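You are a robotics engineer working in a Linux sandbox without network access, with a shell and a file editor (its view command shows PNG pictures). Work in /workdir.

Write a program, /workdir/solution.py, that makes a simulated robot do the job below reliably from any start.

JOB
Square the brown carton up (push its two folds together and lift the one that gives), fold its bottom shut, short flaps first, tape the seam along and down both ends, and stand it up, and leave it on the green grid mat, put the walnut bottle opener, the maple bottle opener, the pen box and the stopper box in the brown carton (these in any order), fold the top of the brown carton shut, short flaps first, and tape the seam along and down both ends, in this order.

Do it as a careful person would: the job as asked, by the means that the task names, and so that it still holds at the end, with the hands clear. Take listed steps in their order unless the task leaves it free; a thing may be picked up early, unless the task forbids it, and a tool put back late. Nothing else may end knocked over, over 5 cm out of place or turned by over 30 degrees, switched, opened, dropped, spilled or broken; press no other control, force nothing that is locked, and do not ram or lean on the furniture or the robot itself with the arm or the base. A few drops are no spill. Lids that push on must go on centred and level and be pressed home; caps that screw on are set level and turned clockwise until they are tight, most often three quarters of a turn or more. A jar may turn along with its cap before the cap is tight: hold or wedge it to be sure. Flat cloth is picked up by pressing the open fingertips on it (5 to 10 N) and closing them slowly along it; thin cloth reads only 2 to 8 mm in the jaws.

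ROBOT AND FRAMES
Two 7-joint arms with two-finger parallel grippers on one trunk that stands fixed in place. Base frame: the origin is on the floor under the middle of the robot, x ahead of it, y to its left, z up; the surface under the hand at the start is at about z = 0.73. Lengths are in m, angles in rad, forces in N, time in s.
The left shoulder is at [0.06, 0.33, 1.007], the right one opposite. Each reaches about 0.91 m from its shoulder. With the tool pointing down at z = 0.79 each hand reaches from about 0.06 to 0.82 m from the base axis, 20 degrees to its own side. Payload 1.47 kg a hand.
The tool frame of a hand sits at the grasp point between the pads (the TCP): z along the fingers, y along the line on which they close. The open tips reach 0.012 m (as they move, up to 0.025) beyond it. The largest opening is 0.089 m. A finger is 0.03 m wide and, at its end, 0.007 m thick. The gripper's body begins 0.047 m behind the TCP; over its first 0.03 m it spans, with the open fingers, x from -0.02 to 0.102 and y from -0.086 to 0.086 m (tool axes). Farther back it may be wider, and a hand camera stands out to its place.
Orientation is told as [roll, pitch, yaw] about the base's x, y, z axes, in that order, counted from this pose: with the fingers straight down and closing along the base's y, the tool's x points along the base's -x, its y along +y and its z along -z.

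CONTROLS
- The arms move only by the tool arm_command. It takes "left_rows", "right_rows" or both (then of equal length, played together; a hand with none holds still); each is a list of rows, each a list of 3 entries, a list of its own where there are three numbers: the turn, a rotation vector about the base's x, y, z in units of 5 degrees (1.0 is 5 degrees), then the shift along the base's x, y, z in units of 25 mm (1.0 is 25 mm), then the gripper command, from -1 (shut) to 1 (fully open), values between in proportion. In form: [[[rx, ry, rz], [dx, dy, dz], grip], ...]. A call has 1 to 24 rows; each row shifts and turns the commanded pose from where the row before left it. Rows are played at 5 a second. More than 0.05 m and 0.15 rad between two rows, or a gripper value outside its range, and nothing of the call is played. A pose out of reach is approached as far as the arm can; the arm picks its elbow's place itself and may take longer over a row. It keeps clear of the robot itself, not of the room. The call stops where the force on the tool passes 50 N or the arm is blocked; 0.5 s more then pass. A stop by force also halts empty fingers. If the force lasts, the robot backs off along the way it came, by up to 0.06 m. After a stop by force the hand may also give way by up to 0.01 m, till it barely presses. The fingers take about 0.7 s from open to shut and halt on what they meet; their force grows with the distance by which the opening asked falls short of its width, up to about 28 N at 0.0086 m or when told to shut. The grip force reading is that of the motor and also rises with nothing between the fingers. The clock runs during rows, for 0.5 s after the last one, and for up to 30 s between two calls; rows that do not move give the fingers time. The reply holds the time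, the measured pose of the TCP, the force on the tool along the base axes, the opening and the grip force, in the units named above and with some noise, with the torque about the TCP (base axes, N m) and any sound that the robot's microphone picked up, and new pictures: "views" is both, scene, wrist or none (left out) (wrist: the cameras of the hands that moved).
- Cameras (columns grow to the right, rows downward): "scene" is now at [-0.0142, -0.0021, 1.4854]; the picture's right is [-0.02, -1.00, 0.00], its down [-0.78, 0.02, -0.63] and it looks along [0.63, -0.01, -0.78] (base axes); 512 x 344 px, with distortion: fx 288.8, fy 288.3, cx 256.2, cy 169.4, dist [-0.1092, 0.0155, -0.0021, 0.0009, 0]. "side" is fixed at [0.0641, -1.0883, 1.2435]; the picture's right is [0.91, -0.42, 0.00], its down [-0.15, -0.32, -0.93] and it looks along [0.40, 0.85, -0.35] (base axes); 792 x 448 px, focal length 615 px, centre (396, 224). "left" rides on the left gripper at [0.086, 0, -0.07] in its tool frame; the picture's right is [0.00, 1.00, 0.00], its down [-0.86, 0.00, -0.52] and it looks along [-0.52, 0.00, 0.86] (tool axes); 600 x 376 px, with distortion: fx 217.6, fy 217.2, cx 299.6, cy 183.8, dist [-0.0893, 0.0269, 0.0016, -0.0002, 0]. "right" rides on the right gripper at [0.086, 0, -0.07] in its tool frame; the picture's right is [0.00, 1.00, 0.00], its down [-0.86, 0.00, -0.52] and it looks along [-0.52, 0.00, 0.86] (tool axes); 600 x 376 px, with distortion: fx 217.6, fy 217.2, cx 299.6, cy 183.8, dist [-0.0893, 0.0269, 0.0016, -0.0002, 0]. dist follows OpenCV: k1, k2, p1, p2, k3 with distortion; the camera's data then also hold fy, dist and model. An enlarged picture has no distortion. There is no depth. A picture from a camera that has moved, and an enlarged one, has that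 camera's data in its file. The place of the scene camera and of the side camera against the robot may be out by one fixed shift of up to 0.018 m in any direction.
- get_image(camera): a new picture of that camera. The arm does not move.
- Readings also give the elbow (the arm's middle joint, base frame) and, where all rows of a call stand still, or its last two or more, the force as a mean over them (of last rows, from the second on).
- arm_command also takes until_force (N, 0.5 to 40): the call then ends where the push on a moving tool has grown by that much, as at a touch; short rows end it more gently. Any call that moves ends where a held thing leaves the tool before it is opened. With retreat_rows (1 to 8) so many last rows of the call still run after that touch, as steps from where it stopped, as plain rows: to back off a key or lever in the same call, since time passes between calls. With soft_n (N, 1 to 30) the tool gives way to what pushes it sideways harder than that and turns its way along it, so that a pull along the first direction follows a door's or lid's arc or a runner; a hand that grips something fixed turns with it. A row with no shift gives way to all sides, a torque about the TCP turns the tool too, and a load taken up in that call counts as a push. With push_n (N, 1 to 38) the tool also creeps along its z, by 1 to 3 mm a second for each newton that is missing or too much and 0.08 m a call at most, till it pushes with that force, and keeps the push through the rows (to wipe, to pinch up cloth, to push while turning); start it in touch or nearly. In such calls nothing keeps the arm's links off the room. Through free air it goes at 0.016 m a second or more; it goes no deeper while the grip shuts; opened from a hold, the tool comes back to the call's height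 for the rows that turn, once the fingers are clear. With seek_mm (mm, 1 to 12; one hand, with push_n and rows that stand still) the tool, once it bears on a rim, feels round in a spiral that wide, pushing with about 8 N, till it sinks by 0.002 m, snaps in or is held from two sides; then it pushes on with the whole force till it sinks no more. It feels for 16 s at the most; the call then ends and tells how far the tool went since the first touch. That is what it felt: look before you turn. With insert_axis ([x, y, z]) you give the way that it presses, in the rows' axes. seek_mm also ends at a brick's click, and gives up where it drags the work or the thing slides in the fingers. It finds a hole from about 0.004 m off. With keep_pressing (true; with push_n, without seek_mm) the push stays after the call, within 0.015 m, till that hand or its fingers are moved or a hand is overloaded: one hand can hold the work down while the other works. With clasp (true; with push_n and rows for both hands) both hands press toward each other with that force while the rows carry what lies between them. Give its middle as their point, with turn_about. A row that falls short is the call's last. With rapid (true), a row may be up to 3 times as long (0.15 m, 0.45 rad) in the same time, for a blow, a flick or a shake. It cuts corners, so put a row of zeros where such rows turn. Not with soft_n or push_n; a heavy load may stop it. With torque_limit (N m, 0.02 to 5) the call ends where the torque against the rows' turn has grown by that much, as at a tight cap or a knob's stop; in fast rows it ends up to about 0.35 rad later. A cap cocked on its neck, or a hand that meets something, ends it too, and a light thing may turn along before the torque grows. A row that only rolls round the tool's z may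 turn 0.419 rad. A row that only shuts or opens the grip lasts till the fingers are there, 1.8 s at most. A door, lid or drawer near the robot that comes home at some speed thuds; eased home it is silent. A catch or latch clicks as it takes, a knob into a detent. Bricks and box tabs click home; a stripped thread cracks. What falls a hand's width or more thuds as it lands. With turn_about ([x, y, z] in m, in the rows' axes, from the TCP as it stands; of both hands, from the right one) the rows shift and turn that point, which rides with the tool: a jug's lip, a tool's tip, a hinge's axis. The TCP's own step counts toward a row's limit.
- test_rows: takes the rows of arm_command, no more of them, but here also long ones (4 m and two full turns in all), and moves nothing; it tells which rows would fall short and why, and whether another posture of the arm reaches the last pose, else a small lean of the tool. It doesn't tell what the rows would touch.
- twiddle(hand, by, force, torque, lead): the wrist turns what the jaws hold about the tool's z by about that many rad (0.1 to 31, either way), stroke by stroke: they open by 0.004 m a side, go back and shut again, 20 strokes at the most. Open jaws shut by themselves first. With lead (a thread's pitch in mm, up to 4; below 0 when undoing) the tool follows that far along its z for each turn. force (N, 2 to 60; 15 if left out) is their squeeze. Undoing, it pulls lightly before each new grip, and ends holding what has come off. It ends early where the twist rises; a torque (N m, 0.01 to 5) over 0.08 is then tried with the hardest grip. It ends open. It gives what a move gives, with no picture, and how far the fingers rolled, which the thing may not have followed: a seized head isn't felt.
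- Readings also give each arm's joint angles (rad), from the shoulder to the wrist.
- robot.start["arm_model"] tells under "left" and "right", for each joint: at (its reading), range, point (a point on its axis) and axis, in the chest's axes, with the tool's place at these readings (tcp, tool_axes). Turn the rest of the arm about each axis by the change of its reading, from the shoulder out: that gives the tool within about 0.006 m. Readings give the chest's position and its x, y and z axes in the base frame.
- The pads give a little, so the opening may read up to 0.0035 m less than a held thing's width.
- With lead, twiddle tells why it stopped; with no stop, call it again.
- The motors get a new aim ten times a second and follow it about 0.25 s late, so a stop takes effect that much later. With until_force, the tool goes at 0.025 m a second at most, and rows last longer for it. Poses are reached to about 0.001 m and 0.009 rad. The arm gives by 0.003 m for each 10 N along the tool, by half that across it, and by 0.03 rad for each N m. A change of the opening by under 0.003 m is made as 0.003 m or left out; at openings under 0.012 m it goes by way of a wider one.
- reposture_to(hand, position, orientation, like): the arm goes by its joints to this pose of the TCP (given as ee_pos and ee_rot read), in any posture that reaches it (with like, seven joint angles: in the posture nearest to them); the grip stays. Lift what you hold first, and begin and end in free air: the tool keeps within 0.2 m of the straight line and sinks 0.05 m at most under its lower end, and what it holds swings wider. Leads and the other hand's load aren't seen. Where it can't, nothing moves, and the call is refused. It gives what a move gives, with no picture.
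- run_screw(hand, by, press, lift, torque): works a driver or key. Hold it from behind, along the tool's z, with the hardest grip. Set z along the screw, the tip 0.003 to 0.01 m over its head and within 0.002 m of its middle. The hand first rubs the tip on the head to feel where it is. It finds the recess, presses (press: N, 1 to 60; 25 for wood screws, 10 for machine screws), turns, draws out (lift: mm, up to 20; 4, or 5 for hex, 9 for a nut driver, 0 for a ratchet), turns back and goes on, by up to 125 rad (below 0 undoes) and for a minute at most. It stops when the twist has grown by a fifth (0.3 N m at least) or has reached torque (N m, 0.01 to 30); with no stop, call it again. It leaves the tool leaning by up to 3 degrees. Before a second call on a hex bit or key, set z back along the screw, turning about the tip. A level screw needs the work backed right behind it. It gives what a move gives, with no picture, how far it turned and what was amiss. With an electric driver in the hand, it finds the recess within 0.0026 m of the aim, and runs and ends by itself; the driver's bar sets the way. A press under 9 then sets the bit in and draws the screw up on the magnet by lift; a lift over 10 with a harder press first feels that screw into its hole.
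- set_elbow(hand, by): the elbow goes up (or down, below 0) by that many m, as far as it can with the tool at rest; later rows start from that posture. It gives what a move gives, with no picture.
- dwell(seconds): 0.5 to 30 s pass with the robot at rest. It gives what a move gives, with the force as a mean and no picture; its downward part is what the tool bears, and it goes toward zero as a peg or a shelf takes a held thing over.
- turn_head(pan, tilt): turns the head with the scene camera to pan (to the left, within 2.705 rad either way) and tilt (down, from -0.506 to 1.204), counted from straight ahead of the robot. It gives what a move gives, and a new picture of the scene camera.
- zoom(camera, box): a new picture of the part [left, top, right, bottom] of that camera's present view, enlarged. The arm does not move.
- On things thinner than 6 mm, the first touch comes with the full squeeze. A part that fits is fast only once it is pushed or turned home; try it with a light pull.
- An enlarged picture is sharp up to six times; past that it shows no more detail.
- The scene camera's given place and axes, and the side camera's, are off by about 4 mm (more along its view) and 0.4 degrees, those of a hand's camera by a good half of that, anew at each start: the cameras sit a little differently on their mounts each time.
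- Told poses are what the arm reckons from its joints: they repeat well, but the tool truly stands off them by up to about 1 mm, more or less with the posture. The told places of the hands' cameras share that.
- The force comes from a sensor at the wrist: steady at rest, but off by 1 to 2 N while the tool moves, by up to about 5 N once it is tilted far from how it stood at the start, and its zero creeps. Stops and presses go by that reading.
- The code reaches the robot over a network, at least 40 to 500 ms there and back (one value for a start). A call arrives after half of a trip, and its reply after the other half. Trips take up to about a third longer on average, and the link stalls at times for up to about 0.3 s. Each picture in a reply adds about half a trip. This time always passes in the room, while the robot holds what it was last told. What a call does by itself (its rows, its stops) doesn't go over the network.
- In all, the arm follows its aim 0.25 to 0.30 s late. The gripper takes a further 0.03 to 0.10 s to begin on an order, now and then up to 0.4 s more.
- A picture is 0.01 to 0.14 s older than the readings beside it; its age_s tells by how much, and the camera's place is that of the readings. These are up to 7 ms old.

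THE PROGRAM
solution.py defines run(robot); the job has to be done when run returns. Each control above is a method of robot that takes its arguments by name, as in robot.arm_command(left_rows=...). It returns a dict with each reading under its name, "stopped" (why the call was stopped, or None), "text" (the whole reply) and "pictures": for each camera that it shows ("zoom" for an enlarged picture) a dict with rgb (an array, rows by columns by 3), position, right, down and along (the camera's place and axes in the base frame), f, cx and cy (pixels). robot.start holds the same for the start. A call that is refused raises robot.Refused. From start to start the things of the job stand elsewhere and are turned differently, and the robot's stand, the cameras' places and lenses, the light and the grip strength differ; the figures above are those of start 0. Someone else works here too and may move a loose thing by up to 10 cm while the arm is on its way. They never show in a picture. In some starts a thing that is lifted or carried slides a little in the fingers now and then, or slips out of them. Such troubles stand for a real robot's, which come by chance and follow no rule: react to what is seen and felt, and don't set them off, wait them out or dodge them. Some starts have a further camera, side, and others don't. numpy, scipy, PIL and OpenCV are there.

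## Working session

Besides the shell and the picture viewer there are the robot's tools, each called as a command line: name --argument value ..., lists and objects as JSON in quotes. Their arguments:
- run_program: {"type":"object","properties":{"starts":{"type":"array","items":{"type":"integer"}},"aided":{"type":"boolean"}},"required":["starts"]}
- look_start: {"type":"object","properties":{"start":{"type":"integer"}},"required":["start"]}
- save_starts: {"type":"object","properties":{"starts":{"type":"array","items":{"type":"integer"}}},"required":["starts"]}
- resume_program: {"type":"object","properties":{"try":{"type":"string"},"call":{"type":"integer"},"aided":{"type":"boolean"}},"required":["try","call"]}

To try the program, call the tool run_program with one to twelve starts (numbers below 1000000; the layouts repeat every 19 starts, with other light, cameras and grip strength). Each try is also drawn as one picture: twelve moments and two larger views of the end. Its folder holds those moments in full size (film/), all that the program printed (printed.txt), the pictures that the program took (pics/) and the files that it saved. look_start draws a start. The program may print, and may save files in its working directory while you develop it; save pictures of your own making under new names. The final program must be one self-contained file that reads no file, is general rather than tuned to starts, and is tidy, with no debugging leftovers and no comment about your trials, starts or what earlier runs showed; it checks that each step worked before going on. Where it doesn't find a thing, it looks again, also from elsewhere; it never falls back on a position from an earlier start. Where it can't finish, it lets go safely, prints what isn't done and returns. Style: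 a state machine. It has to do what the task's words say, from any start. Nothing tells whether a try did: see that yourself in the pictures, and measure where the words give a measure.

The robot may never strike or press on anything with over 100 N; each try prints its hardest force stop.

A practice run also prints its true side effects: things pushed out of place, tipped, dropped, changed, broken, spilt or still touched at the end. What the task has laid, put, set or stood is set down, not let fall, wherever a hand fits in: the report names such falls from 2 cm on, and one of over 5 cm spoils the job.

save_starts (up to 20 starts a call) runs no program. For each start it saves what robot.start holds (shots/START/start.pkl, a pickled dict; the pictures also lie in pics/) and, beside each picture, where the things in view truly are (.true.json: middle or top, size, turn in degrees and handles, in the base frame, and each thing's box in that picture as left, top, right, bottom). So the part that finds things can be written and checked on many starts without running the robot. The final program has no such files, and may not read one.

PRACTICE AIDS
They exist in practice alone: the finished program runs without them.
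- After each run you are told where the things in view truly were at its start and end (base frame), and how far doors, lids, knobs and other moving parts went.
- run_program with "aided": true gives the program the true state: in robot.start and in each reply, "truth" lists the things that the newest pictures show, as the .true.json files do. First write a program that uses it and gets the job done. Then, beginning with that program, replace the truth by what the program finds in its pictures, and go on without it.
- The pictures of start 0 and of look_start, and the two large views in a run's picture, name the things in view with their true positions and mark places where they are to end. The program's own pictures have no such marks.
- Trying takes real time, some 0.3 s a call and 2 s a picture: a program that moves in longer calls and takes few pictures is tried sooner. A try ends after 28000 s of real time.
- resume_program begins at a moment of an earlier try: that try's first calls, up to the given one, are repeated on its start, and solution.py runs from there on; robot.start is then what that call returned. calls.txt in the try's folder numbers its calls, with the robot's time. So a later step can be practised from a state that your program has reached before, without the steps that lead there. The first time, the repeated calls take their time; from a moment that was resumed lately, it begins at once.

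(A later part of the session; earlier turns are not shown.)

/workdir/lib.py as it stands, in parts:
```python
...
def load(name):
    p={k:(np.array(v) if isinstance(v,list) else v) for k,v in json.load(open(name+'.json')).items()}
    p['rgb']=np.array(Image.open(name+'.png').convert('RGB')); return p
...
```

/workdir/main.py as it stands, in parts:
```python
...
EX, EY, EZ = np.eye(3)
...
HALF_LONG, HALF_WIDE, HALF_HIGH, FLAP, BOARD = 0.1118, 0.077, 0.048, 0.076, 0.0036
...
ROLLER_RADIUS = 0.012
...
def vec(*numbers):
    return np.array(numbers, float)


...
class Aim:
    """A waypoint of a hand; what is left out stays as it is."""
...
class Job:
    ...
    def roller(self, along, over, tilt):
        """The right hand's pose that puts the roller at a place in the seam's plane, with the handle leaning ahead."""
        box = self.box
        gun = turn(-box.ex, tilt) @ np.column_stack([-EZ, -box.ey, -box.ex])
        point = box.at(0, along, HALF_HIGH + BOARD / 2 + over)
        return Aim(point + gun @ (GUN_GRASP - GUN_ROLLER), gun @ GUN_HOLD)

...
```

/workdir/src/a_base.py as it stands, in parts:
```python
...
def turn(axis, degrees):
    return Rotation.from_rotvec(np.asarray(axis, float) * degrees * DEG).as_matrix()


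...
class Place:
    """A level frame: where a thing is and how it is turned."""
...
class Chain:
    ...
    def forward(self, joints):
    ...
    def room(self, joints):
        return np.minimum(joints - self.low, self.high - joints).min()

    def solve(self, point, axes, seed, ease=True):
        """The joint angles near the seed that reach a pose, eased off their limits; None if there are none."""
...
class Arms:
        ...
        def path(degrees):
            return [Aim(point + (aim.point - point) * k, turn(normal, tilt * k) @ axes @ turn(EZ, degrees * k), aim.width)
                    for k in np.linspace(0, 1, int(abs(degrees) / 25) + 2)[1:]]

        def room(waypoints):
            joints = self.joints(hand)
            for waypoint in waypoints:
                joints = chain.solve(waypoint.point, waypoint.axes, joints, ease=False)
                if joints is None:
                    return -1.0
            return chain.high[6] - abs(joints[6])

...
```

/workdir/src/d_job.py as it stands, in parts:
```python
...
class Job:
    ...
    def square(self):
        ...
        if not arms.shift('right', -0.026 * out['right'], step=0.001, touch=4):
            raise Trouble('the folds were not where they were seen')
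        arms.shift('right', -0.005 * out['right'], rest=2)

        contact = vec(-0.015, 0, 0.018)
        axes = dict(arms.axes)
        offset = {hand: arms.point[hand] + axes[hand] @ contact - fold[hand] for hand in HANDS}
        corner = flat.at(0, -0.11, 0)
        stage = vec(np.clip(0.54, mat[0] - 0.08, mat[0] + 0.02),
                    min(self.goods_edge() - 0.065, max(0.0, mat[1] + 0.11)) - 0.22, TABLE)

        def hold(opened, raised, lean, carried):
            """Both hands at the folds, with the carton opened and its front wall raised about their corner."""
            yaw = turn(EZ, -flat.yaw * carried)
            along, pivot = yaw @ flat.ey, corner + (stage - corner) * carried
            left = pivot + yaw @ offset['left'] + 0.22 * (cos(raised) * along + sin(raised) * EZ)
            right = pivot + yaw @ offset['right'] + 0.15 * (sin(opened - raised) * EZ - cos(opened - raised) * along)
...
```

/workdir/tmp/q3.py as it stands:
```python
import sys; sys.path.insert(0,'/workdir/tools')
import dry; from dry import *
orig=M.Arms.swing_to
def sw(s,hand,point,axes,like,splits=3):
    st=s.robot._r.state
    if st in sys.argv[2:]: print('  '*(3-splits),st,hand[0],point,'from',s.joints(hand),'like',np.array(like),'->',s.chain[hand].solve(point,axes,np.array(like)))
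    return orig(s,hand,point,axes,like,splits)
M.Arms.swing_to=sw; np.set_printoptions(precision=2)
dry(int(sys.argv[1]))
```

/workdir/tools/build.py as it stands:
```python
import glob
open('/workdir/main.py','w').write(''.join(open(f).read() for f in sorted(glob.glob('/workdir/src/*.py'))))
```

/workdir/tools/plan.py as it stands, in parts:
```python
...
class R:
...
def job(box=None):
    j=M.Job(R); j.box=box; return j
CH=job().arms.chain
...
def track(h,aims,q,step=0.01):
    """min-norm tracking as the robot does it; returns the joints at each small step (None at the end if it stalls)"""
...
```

View /workdir/runs/048_start29/film.png

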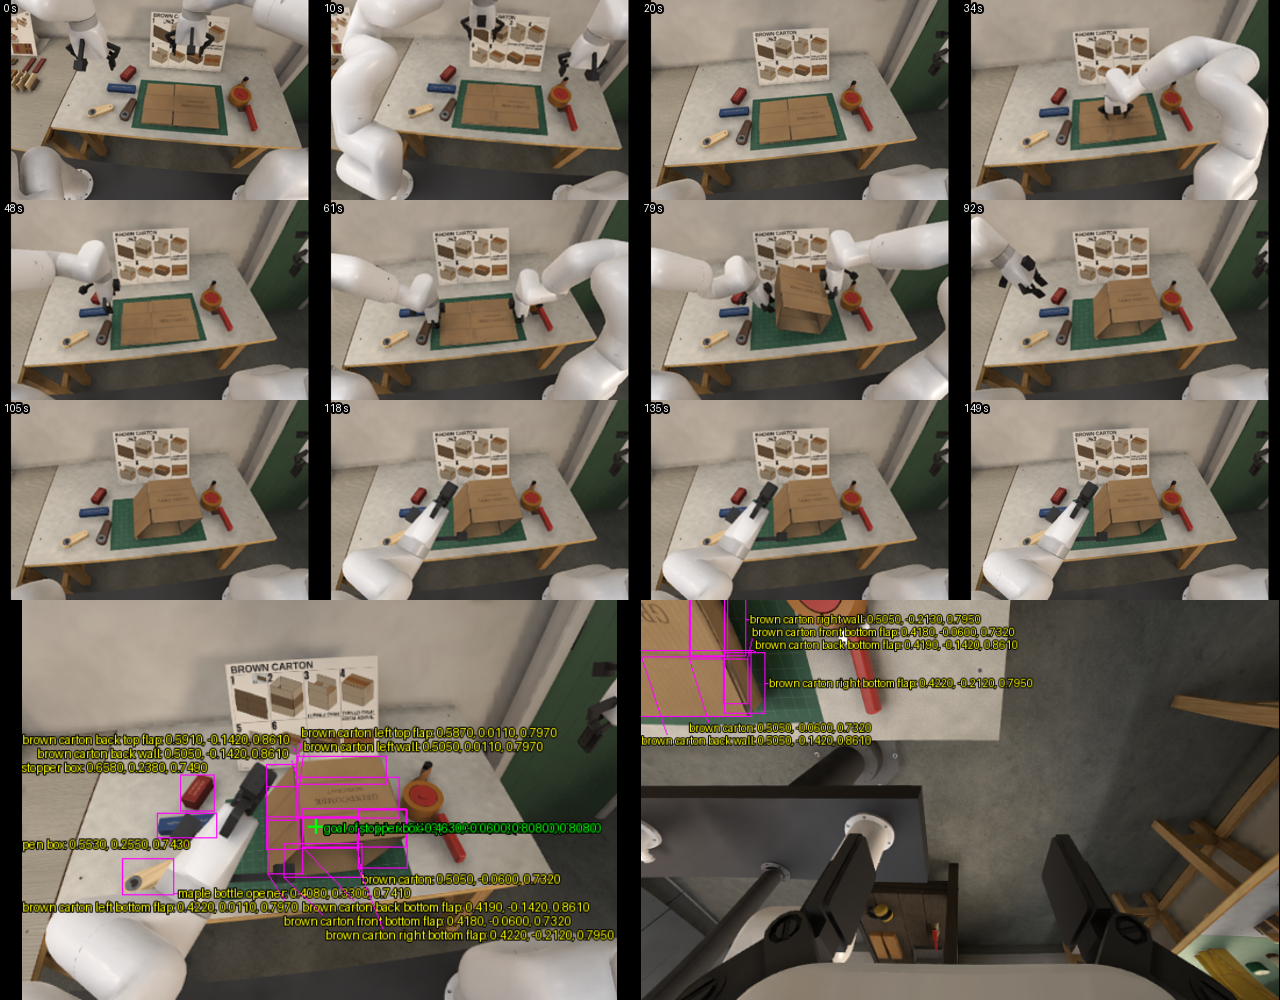

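```bash
cd /workdir && grep -h -o 'carton leaflet[^;]*' runs/*/*.txt 2>/dev/null | sort | uniq -c | head; python3 - <<'E'
import sys,glob,pickle; sys.path.insert(0,'/workdir')
import dev
for f in sorted(glob.glob('/workdir/runs/04*/m*stop.pkl')):
    try:
        T=pickle.load(open(f,'rb'))['truth']; print(f,[(k,t.get('centre'),t.get('size')) for k,t in T.items() if 'leaf' in k],T['green grid mat']['top'])
    except Exception as e: print(f,e)
E
sed -i 's/np.clip(0.54, mat\[0\] - 0.08, mat\[0\] + 0.02)/np.clip(0.59, mat[0] - 0.08, mat[0] + 0.065)/' src/d_job.py; python3 tools/build.py; for n in 10 4 11 0 2 12; do python3 tmp/q3.py $n upend; done; D=runs/048_start26 tools/lg upend | head -14
```

```text
/workdir/runs/040_start0/m202_stop.pkl [('carton leaflet', [0.932, -0.129, 0.863], [0.42, 0.193, 0.265])] [0.588, -0.16, 0.73]
/workdir/runs/041_start0/m280_stop.pkl [('carton leaflet', [0.932, -0.129, 0.863], [0.42, 0.193, 0.265])] [0.588, -0.16, 0.73]
/workdir/runs/042_start0/m280_stop.pkl [('carton leaflet', [0.932, -0.129, 0.863], [0.42, 0.193, 0.265])] [0.588, -0.16, 0.73]
/workdir/runs/048_start26/m120_stop.pkl [] [0.638, -0.11, 0.73]
/workdir/runs/048_start29/m082_stop.pkl [('carton leaflet', [0.837, -0.08, 0.863], [0.42, 0.193, 0.265])] [0.488, -0.06, 0.73]
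 upend l [ 0.4  -0.01  1.01] from [-0.08 -0.11  0.13  2.04  0.46  1.23  1.46] like [-0.1   0.65  1.15  2.72  0.27 -1.26 -1.9 ] -> [-1.01  0.36  1.89  2.86  0.2  -0.92 -1.68]
   upend l [0.49 0.1  1.  ] from [-0.08 -0.11  0.13  2.04  0.46  1.23  1.46] like [-0.55 -0.65  1.15  2.54  0.33  0.27 -0.11] -> [-0.55 -0.65  1.15  2.54  0.33  0.27 -0.11]
   upend l [ 0.4  -0.01  1.01] from [-0.55 -0.65  1.15  2.54  0.33  0.27 -0.11] like [-1.01  0.36  1.89  2.86  0.2  -0.92 -1.68] -> [-1.01  0.36  1.89  2.86  0.2  -0.92 -1.68]
     upend l [0.36 0.03 1.1 ] from [-0.55 -0.65  1.15  2.54  0.33  0.27 -0.11] like [-0.41 -0.66  1.37  2.98  0.42 -1.16 -0.9 ] -> [-0.4  -0.64  1.37  2.97  0.43 -1.16 -0.92]
     upend l [ 0.4  -0.01  1.01] from [-0.4  -0.64  1.37  2.97  0.43 -1.16 -0.92] like [-1.01  0.36  1.89  2.86  0.2  -0.92 -1.68] -> [-1.01  0.36  1.89  2.86  0.2  -0.92 -1.68]
       upend l [0.39 0.02 1.05] from [-0.4  -0.64  1.37  2.97  0.43 -1.16 -0.92] like [-0.68 -0.18  1.61  2.92  0.34 -1.26 -1.3 ] -> [-0.68 -0.18  1.61  2.92  0.34 -1.26 -1.3 ]
       upend l [ 0.4  -0.01  1.01] from [-0.68 -0.18  1.61  2.92  0.34 -1.26 -1.3 ] like [-1.01  0.36  1.89  2.86  0.2  -0.92 -1.68] -> [-1.01  0.36  1.89  2.86  0.2  -0.92 -1.68]
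10 [ 0.53 -0.1 ] 40 ['drag'] 
 upend l [ 0.43 -0.01  1.01] from [-0.13  0.01  0.18  1.9   0.44  1.24  1.47] like [-0.1   0.65  1.15  2.72  0.27 -1.26 -1.9 ] -> [-0.91  0.36  1.67  2.78  0.06 -0.87 -1.66]
   upend l [0.54 0.1  1.01] from [-0.13  0.01  0.18  1.9   0.44  1.24  1.47] like [-0.55 -0.35  1.02  2.4   0.25  0.27 -0.09] -> [-0.55 -0.35  1.02  2.4   0.25  0.27 -0.09]
   upend l [ 0.43 -0.01  1.01] from [-0.55 -0.35  1.02  2.4   0.25  0.27 -0.09] like [-0.91  0.36  1.67  2.78  0.06 -0.87 -1.66] -> [-0.91  0.36  1.67  2.78  0.06 -0.87 -1.66]
     upend l [0.47 0.02 1.04] from [-0.55 -0.35  1.02  2.4   0.25  0.27 -0.09] like [-0.69 -0.52  1.4   2.73  0.18 -0.68 -0.87] -> [-0.69 -0.52  1.4   2.73  0.18 -0.68 -0.87]
     upend l [ 0.43 -0.01  1.01] from [-0.69 -0.52  1.4   2.73  0.18 -0.68 -0.87] like [-0.91  0.36  1.67  2.78  0.06 -0.87 -1.66] -> [-0.91  0.36  1.67  2.78  0.06 -0.87 -1.66]
4 [ 0.55 -0.1 ] 36 [] 
 upend l [ 0.43 -0.01  1.01] from [-0.13  0.01  0.18  1.9   0.44  1.24  1.47] like [-0.1   0.65  1.15  2.72  0.27 -1.26 -1.9 ] -> [-0.91  0.36  1.67  2.78  0.06 -0.87 -1.66]
   upend l [0.54 0.1  1.01] from [-0.13  0.01  0.18  1.9   0.44  1.24  1.47] like [-0.55 -0.35  1.02  2.4   0.25  0.27 -0.09] -> [-0.55 -0.35  1.02  2.4   0.25  0.27 -0.09]
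   upend l [ 0.43 -0.01  1.01] from [-0.55 -0.35  1.02  2.4   0.25  0.27 -0.09] like [-0.91  0.36  1.67  2.78  0.06 -0.87 -1.66] -> [-0.91  0.36  1.67  2.78  0.06 -0.87 -1.66]
     upend l [0.47 0.02 1.04] from [-0.55 -0.35  1.02  2.4   0.25  0.27 -0.09] like [-0.69 -0.52  1.4   2.73  0.18 -0.68 -0.87] -> [-0.69 -0.52  1.4   2.73  0.18 -0.68 -0.87]
     upend l [ 0.43 -0.01  1.01] from [-0.69 -0.52  1.4   2.73  0.18 -0.68 -0.87] like [-0.91  0.36  1.67  2.78  0.06 -0.87 -1.66] -> [-0.91  0.36  1.67  2.78  0.06 -0.87 -1.66]
11 [ 0.55 -0.1 ] 37 [] picksto:1294 lreach 0.005
 upend l [ 0.43 -0.06  1.01] from [-0.06  0.03  0.23  1.89  0.44  1.18  1.57] like [-0.1   0.65  1.15  2.72  0.27 -1.26 -1.9 ] -> [-0.48  0.4   1.43  2.64  0.27 -0.9  -1.78]
   upend l [0.54 0.03 1.03] from [-0.06  0.03  0.23  1.89  0.44  1.18  1.57] like [-0.3  -0.15  0.88  2.31  0.36  0.18 -0.1 ] -> [-0.3  -0.15  0.88  2.31  0.36  0.18 -0.1 ]
   upend l [ 0.43 -0.06  1.01] from [-0.3  -0.15  0.88  2.31  0.36  0.18 -0.1 ] like [-0.48  0.4   1.43  2.64  0.27 -0.9  -1.78] -> [-0.48  0.4   1.43  2.64  0.27 -0.9  -1.78]
     upend l [ 0.5  -0.03  1.04] from [-0.3  -0.15  0.88  2.31  0.36  0.18 -0.1 ] like [-0.4  -0.07  1.19  2.5   0.32 -0.45 -0.94] -> [-0.4  -0.07  1.19  2.5   0.32 -0.45 -0.94]
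     upend l [ 0.43 -0.06  1.01] from [-0.4  -0.07  1.19  2.5   0.32 -0.45 -0.94] like [-0.48  0.4   1.43  2.64  0.27 -0.9  -1.78] -> [-0.48  0.4   1.43  2.64  0.27 -0.9  -1.78]
0 [ 0.55 -0.15] 35 [] 
 upend l [ 0.43 -0.17  1.01] from [0.06 0.13 0.34 1.8  0.39 1.08 1.8 ] like [-0.1   0.65  1.15  2.72  0.27 -1.26 -1.9 ] -> [ 0.12  0.58  1.12  2.27  0.55 -0.93 -2.04]
   upend l [ 0.53 -0.12  1.04] from [0.06 0.13 0.34 1.8  0.39 1.08 1.8 ] like [ 0.07  0.21  0.76  2.05  0.47  0.08 -0.12] -> [ 0.07  0.21  0.76  2.05  0.47  0.08 -0.12]
   upend l [ 0.43 -0.17  1.01] from [ 0.07  0.21  0.76  2.05  0.47  0.08 -0.12] like [ 0.12  0.58  1.12  2.27  0.55 -0.93 -2.04] -> [ 0.12  0.58  1.12  2.27  0.55 -0.93 -2.04]
2 [ 0.6  -0.19] 37 ['drag', 'fetch sto'] square:944 lreach -0.003; square:949 lreach 0.006; square:977 lreach -0.017; upend:1004 lreach 0.003; upend:1006 lreach 0.005; last_end:1170 lreach 0.006; put_gun:1191 lreach 0.004; picksto:1301 lreach 0.005; picksto:1302 lreach 0.005; picksto:1306 lreach 0.005
 upend l [ 0.43 -0.14  1.01] from [0.02 0.1  0.33 1.83 0.41 1.11 1.74] like [-0.1   0.65  1.15  2.72  0.27 -1.26 -1.9 ] -> [-0.01  0.54  1.19  2.37  0.5  -0.93 -1.98]
   upend l [ 0.53 -0.09  1.04] from [0.02 0.1  0.33 1.83 0.41 1.11 1.74] like [-0.02  0.13  0.78  2.12  0.45  0.1  -0.12] -> [-0.02  0.13  0.78  2.12  0.45  0.1  -0.12]
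   upend l [ 0.43 -0.14  1.01] from [-0.02  0.13  0.78  2.12  0.45  0.1  -0.12] like [-0.01  0.54  1.19  2.37  0.5  -0.93 -1.98] -> [-0.01  0.54  1.19  2.37  0.5  -0.93 -1.98]
12 [ 0.55 -0.17] 38 ['fetch sto'] square:977 lreach 0.000
== upend
   see opened carton scene 1 q0.81 [57] err [ 0.4 -1.3] 0.0 sh57
51 upend:998 t96 L[0.509 0.026 1.024] F[1.0 -1.5 0.3] w50 q[-0.2 -0.3 0.9 2.4 0.4 0.1 -0.1] e[0.03 0.28 1.3] 
52 upend:998 t98 L[0.464 -0.035 1.034] F[1.7 -2.3 -0.1] w50 q[-0.4 -0.2 1.2 2.6 0.4 -0.5 -0.9] e[0.05 0.27 1.3] 
53 upend:998 t100 L[0.403 -0.064 1.005] F[3.0 -2.7 -0.1] w50 q[-0.4 0.3 1.4 2.7 0.3 -0.9 -1.7] e[0.17 0.32 1.28] 
54 upend:999 t102 L[0.448 -0.113 0.863] F[3.2 -2.5 0.2] w80 
55 upend:1000 t105 L[0.453 -0.112 0.888] F[3.1 -2.9 0.7] w4 bb-13 lw42 c[0.546, -0.082, 0.749] y-91.0 t10
56 upend:1004 t111 L[0.6 -0.083 1.0] F[2.6 -0.8 -1.3] w4 bb-6 lw57 c[0.487, -0.087, 0.86] y-90.0 t79
57 upend:1004 t112 L[0.619 -0.084 1.0] F[2.3 -1.0 -1.1] w4 bb-6 lw57 c[0.475, -0.087, 0.892] y-89.0 t93
58 upend:1006 t115 L[0.614 -0.083 0.972] F[2.2 -1.1 3.0] w4 lw58 c[0.482, -0.086, 0.855] y-90.0 t90
59 upend:1007 t119 L[0.563 0.167 1.06] F[2.4 -0.9 0.0] w40 lw58 c[0.481, -0.087, 0.854] y-89.0 t90
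== overfold
   see standing carton scene 1 q0.86 [58, 0, 0, -2, 0] err [ 2.1 -1.4] 0.6 sh58
61 overfold:1022 t123 L[0.547 -0.015 1.04] F[0.1 -0.8 -0.7] w40 q[0.2 0.2 0.5 1.7 -0.1 1.0 0.2] e[0.16 0.28 1.28] 
```

```bash
cd /workdir && python3 - <<'E'
import sys; sys.path.insert(0,'/workdir/tools')
from plan import *
for bx,by in ((0.55,-0.15),(0.6,-0.19),(0.53,-0.1),(0.55,-0.17)):
  for z in (0.854,0.78):
    j=job(Place(bx,by,z,15)); box=j.box; near=j.roller(-0.26,0,-40)
    for p,zz in((25,1.08),(32,1.08)):
        a=Aim(vec(0.62,near.point[1],zz),turn(EZ,-38)@turn(box.ey,p)@near.axes)
        q=CH['right'].solve(a.point,a.axes,np.array([-0.4,0.26,-0.08,2.2,0,-0.6,0.75]))
        wall=-(HALF_LONG+BOARD/2+ROLLER_RADIUS); far=-wall
        path=[Aim(vec(0.62,near.point[1],1.1),turn(EZ,-38)@near.axes),j.roller(wall-0.03,-0.03,-40),j.roller(wall,-0.038,-40),j.roller(wall+0.03,0.016,10),j.roller(-0.04,0.012,10),j.roller(far-0.022,0.01,65),j.roller(far,-0.044,70),j.roller(far,-0.044,32)]
        t=track('right',path,q); m=min(CH['right'].room(x) for x in t if x is not None)
        t2=track('right',path[1:],q); m2=min(CH['right'].room(x) for x in t2 if x is not None)
        print(bx,by,z,p,q,'end',t[-1],'room %.2f'%m,'| direct',t2[-1],'%.2f'%m2)
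E
```

```text
0.55 -0.15 0.854 25 [-0.29 -0.01 -0.02  2.36  0.25 -0.35  0.5 ] end [ 0.53  0.51  0.59  2.25  0.77 -1.44 -1.07] room 0.14 | direct [ 0.55  0.5   0.56  2.25  0.77 -1.43 -1.06] 0.15
0.55 -0.15 0.854 32 [-0.96 -0.06  0.56  2.3  -0.12 -0.12  0.84] end [-0.98 -1.01  1.82  2.45  0.68 -0.69 -0.  ] room 0.41 | direct [ 0.88  0.44  0.2   2.28  0.82 -1.33 -0.93] 0.17
0.55 -0.15 0.78 25 [-0.29 -0.01 -0.02  2.36  0.25 -0.35  0.5 ] end [ 0.72  0.68  0.35  2.23  0.71 -1.52 -0.89] room 0.12 | direct [ 0.72  0.69  0.35  2.23  0.71 -1.52 -0.89] 0.12
0.55 -0.15 0.78 32 [-0.96 -0.06  0.56  2.3  -0.12 -0.12  0.84] end [ 0.43  0.8   0.68  2.2   0.6  -1.65 -1.09] room 0.00 | direct [ 0.78  0.67  0.27  2.24  0.73 -1.5  -0.85] 0.12
0.6 -0.19 0.854 25 [-0.46  0.03 -0.05  2.3  -0.29 -0.34  0.93] end [ 0.49  0.46  0.43  2.29  0.63 -1.33 -0.96] room 0.23 | direct [ 0.44  0.47  0.49  2.29  0.62 -1.34 -0.98] 0.21
0.6 -0.19 0.854 32 [-0.34  0.01  0.01  2.2   0.7  -0.09  0.04] end [-0.98 -1.47  1.51  2.18  3.05  0.28 -2.16] room 0.00 | direct [-0.98 -1.47  1.51  2.18  3.05  0.28 -2.16] 0.00
0.6 -0.19 0.78 25 [-0.46  0.03 -0.05  2.3  -0.29 -0.34  0.93] end [ 0.62  0.66  0.26  2.26  0.56 -1.46 -0.82] room 0.18 | direct [ 0.56  0.67  0.33  2.25  0.55 -1.47 -0.86] 0.16
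0.6 -0.19 0.78 32 [-0.34  0.01  0.01  2.2   0.7  -0.09  0.04] end None room 0.00 | direct None 0.00
0.53 -0.1 0.854 25 [-0.17 -0.03  0.08  2.34  0.81 -0.4   0.07] end [ 0.66  0.6   0.59  2.09  0.85 -1.47 -1.17] room 0.15 | direct [ 0.72  0.58  0.52  2.09  0.87 -1.44 -1.14] 0.18
0.53 -0.1 0.854 32 [-1.17  0.08  1.15  1.97  1.94 -0.39 -1.12] end [ 0.4   0.77  0.94  2.05  0.71 -1.62 -1.36] room 0.03 | direct None 1.10
0.53 -0.1 0.78 25 [-0.17 -0.03  0.08  2.34  0.81 -0.4   0.07] end [ 0.84  0.75  0.36  2.08  0.81 -1.51 -0.98] room 0.08 | direct [ 0.86  0.74  0.33  2.08  0.82 -1.5  -0.96] 0.08
0.53 -0.1 0.78 32 [-1.17  0.08  1.15  1.97  1.94 -0.39 -1.12] end [ 0.56  0.88  0.7   2.04  0.67 -1.66 -1.18] room 0.00 | direct [ 0.89  0.74  0.3   2.08  0.83 -1.49 -0.95] 0.07
0.55 -0.17 0.854 25 [-0.36  0.01 -0.05  2.34 -0.02 -0.34  0.72] end [ 0.46  0.48  0.62  2.32  0.74 -1.44 -1.04] room 0.11 | direct [ 0.46  0.48  0.63  2.32  0.74 -1.45 -1.04] 0.11
0.55 -0.17 0.854 32 [-0.32 -0.03 -0.08  2.28  0.02 -0.12  0.68] end [ 0.54  0.45  0.53  2.33  0.75 -1.42 -1.  ] room 0.14 | direct [ 1.74  0.51 -0.79  2.41  0.82 -1.08 -0.56] 0.44
0.55 -0.17 0.78 25 [-0.36  0.01 -0.05  2.34 -0.02 -0.34  0.72] end [ 0.67  0.66  0.36  2.3   0.68 -1.54 -0.86] room 0.10 | direct [ 0.64  0.67  0.39  2.3   0.67 -1.55 -0.88] 0.08
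0.55 -0.17 0.78 32 [-0.32 -0.03 -0.08  2.28  0.02 -0.12  0.68] end [ 0.75  0.64  0.28  2.31  0.7  -1.52 -0.82] room 0.13 | direct None 0.00
```

```bash
cd /workdir && python3 - <<'E'
import sys; sys.path.insert(0,'/workdir/tools')
from plan import *
for Q in ([-0.35,0.25,-0.05,2.25,0.05,-0.7,0.7],[-0.2,0.3,-0.2,2.15,0.05,-0.7,0.8],[0,0.3,-0.4,2.15,0.2,-0.7,0.6]):
  Q=np.array(Q); P,R=CH['right'].forward(Q)[:2]; print(Q,P,'nose',P+R@[-0.196,0.034,0])
  for bx,by in ((0.55,-0.15),(0.6,-0.19),(0.53,-0.1),(0.55,-0.17),(0.6,-0.15),(0.55,-0.1)):
   for z in (0.854,0.78):
    j=job(Place(bx,by,z,15)); box=j.box
    wall=-(HALF_LONG+BOARD/2+ROLLER_RADIUS); far=-wall
    path=[j.roller(wall-0.08,0,-40),j.roller(wall-0.03,-0.03,-40),j.roller(wall,-0.038,-40),j.roller(wall+0.03,0.016,10),j.roller(-0.04,0.012,10),j.roller(far-0.022,0.01,65),j.roller(far,-0.044,70),j.roller(far,-0.044,32)]
    t=track('right',path,Q); m=min(CH['right'].room(x) for x in t if x is not None)
    back=track('right',[j.roller(far+0.035,0.03,60),j.roller(0.05,0.07,40),j.roller(-0.1,0.07,0),j.roller(-0.24,0.04,-30),Aim(P,R)],t[-1]) if t[-1] is not None else [None]
    print('  ',bx,by,z,'end',t[-1],'room %.2f'%m,'maxJ6 %.2f'%max(x[5] for x in t if x is not None),'back',back[-1])
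E
```

```text
[-0.35  0.25 -0.05  2.25  0.05 -0.7   0.7 ] [ 0.65 -0.59  1.07] nose [ 0.66 -0.48  0.9 ]
   0.55 -0.15 0.854 end [ 0.44  0.54  0.69  2.24  0.75 -1.47 -1.11] room 0.11 maxJ6 -0.70 back [-0.04  0.27 -0.42  2.25 -0.05 -0.7   0.86]
   0.55 -0.15 0.78 end [ 0.63  0.71  0.45  2.22  0.68 -1.56 -0.94] room 0.09 maxJ6 -0.70 back [-0.25  0.25 -0.17  2.25  0.02 -0.7   0.75]
   0.6 -0.19 0.854 end [ 0.4   0.48  0.54  2.29  0.62 -1.35 -1.  ] room 0.20 maxJ6 -0.70 back [-0.16  0.26 -0.27  2.25 -0.01 -0.7   0.79]
   0.6 -0.19 0.78 end [ 0.53  0.68  0.36  2.25  0.54 -1.48 -0.88] room 0.15 maxJ6 -0.70 back [-0.29  0.25 -0.12  2.25  0.03 -0.7   0.73]
   0.53 -0.1 0.854 end [ 0.59  0.64  0.68  2.08  0.82 -1.5  -1.21] room 0.12 maxJ6 -0.70 back [-0.    0.27 -0.46  2.25 -0.06 -0.7   0.88]
   0.53 -0.1 0.78 end [ 0.75  0.78  0.46  2.07  0.78 -1.55 -1.03] room 0.10 maxJ6 -0.70 back [-0.24  0.25 -0.18  2.25  0.02 -0.7   0.75]
   0.55 -0.17 0.854 end [ 0.38  0.51  0.72  2.32  0.72 -1.48 -1.08] room 0.08 maxJ6 -0.70 back [-0.02  0.27 -0.43  2.25 -0.05 -0.7   0.86]
   0.55 -0.17 0.78 end [ 0.58  0.69  0.46  2.29  0.65 -1.58 -0.92] room 0.06 maxJ6 -0.70 back [-0.25  0.25 -0.17  2.25  0.02 -0.7   0.75]
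   0.6 -0.15 0.854 end [ 0.52  0.55  0.49  2.15  0.69 -1.34 -1.07] room 0.25 maxJ6 -0.70 back [-0.17  0.26 -0.26  2.25 -0.   -0.7   0.79]
   0.6 -0.15 0.78 end [ 0.63  0.73  0.34  2.12  0.62 -1.44 -0.93] room 0.20 maxJ6 -0.70 back [-0.29  0.25 -0.12  2.25  0.03 -0.7   0.73]
   0.55 -0.1 0.854 end [ 0.61  0.63  0.61  2.05  0.8  -1.45 -1.19] room 0.18 maxJ6 -0.70 back [-0.07  0.27 -0.38  2.25 -0.03 -0.7   0.84]
   0.55 -0.1 0.78 end [ 0.75  0.78  0.42  2.03  0.75 -1.51 -1.02] room 0.15 maxJ6 -0.70 back [-0.25  0.25 -0.16  2.25  0.02 -0.7   0.75]
[-0.2   0.3  -0.2   2.15  0.05 -0.7   0.8 ] [ 0.68 -0.59  1.09] nose [ 0.7  -0.48  0.93]
   0.55 -0.15 0.854 end [ 0.56  0.5   0.55  2.25  0.77 -1.43 -1.05] room 0.15 maxJ6 -0.70 back [ 0.09  0.34 -0.55  2.15 -0.06 -0.7   0.99]
   0.55 -0.15 0.78 end [ 0.75  0.68  0.31  2.23  0.72 -1.51 -0.87] room 0.14 maxJ6 -0.70 back [-0.1   0.31 -0.32  2.15  0.02 -0.7   0.86]
   0.6 -0.19 0.854 end [ 0.53  0.45  0.38  2.3   0.63 -1.32 -0.94] room 0.24 maxJ6 -0.70 back [-0.02  0.32 -0.42  2.15 -0.01 -0.7   0.91]
   0.6 -0.19 0.78 end [ 0.67  0.65  0.21  2.26  0.57 -1.44 -0.79] room 0.20 maxJ6 -0.70 back [-0.14  0.3  -0.27  2.15  0.03 -0.7   0.84]
   0.53 -0.1 0.854 end [ 0.69  0.59  0.56  2.09  0.86 -1.45 -1.15] room 0.17 maxJ6 -0.70 back [ 0.12  0.34 -0.59  2.15 -0.07 -0.7   1.01]
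   0.53 -0.1 0.78 end [ 0.86  0.75  0.33  2.08  0.82 -1.5  -0.96] room 0.08 maxJ6 -0.70 back [-0.09  0.31 -0.33  2.15  0.01 -0.7   0.86]
   0.55 -0.17 0.854 end [ 0.5   0.46  0.57  2.33  0.74 -1.43 -1.02] room 0.13 maxJ6 -0.70 back [ 0.1   0.34 -0.57  2.15 -0.06 -0.7   1.  ]
   0.55 -0.17 0.78 end [ 0.7   0.65  0.32  2.3   0.69 -1.53 -0.84] room 0.11 maxJ6 -0.70 back [-0.1   0.31 -0.32  2.15  0.02 -0.7   0.86]
   0.6 -0.15 0.854 end [ 0.64  0.52  0.35  2.16  0.71 -1.3  -1.  ] room 0.30 maxJ6 -0.70 back [-0.03  0.32 -0.4   2.15 -0.01 -0.7   0.9 ]
   0.6 -0.15 0.78 end [ 0.76  0.7   0.19  2.13  0.65 -1.4  -0.85] room 0.24 maxJ6 -0.70 back [-0.14  0.3  -0.27  2.15  0.03 -0.7   0.84]
   0.55 -0.1 0.854 end [ 0.71  0.59  0.48  2.06  0.84 -1.4  -1.14] room 0.22 maxJ6 -0.70 back [ 0.06  0.33 -0.51  2.15 -0.04 -0.7   0.96]
   0.55 -0.1 0.78 end [ 0.86  0.75  0.29  2.05  0.8  -1.45 -0.95] room 0.12 maxJ6 -0.70 back [-0.11  0.31 -0.31  2.15  0.02 -0.7   0.85]
[ 0.    0.3  -0.4   2.15  0.2  -0.7   0.6 ] [ 0.67 -0.61  1.1 ] nose [ 0.69 -0.52  0.93]
   0.55 -0.15 0.854 end [ 0.68  0.47  0.42  2.26  0.79 -1.39 -1.  ] room 0.20 maxJ6 -0.70 back [ 0.3   0.36 -0.78  2.16  0.07 -0.69  0.83]
   0.55 -0.15 0.78 end [ 0.86  0.66  0.19  2.25  0.75 -1.47 -0.81] room 0.10 maxJ6 -0.70 back [ 0.1   0.32 -0.53  2.15  0.16 -0.69  0.67]
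   0.6 -0.19 0.854 end [ 0.65  0.43  0.25  2.3   0.64 -1.29 -0.89] room 0.28 maxJ6 -0.70 back [ 0.19  0.33 -0.63  2.16  0.13 -0.69  0.73]
   0.6 -0.19 0.78 end [ 0.78  0.64  0.08  2.27  0.59 -1.41 -0.73] room 0.21 maxJ6 -0.70 back [ 0.07  0.31 -0.48  2.15  0.18 -0.7   0.64]
   0.53 -0.1 0.854 end [ 0.79  0.56  0.43  2.1   0.89 -1.41 -1.1 ] room 0.19 maxJ6 -0.70 back [ 0.33  0.37 -0.82  2.16  0.06 -0.69  0.85]
   0.53 -0.1 0.78 end [ 0.96  0.72  0.21  2.09  0.86 -1.45 -0.91] room 0.04 maxJ6 -0.70 back [ 0.11  0.32 -0.53  2.15  0.16 -0.69  0.67]
   0.55 -0.17 0.854 end [ 0.62  0.43  0.44  2.34  0.76 -1.39 -0.97] room 0.17 maxJ6 -0.70 back [ 0.32  0.37 -0.8   2.16  0.06 -0.69  0.84]
   0.55 -0.17 0.78 end [ 0.82  0.63  0.19  2.31  0.71 -1.49 -0.78] room 0.10 maxJ6 -0.70 back [ 0.11  0.32 -0.53  2.15  0.16 -0.69  0.67]
   0.6 -0.15 0.854 end [ 0.75  0.5   0.22  2.17  0.72 -1.27 -0.95] room 0.32 maxJ6 -0.70 back [ 0.17  0.33 -0.62  2.16  0.13 -0.69  0.72]
   0.6 -0.15 0.78 end [ 0.87  0.69  0.07  2.14  0.68 -1.36 -0.78] room 0.21 maxJ6 -0.70 back [ 0.06  0.31 -0.48  2.15  0.18 -0.7   0.64]
   0.55 -0.1 0.854 end [ 0.82  0.56  0.35  2.07  0.87 -1.35 -1.09] room 0.23 maxJ6 -0.70 back [ 0.26  0.35 -0.73  2.16  0.09 -0.69  0.79]
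   0.55 -0.1 0.78 end [ 0.96  0.73  0.17  2.06  0.83 -1.41 -0.9 ] room 0.09 maxJ6 -0.70 back [ 0.09  0.31 -0.51  2.15  0.17 -0.7   0.66]
```

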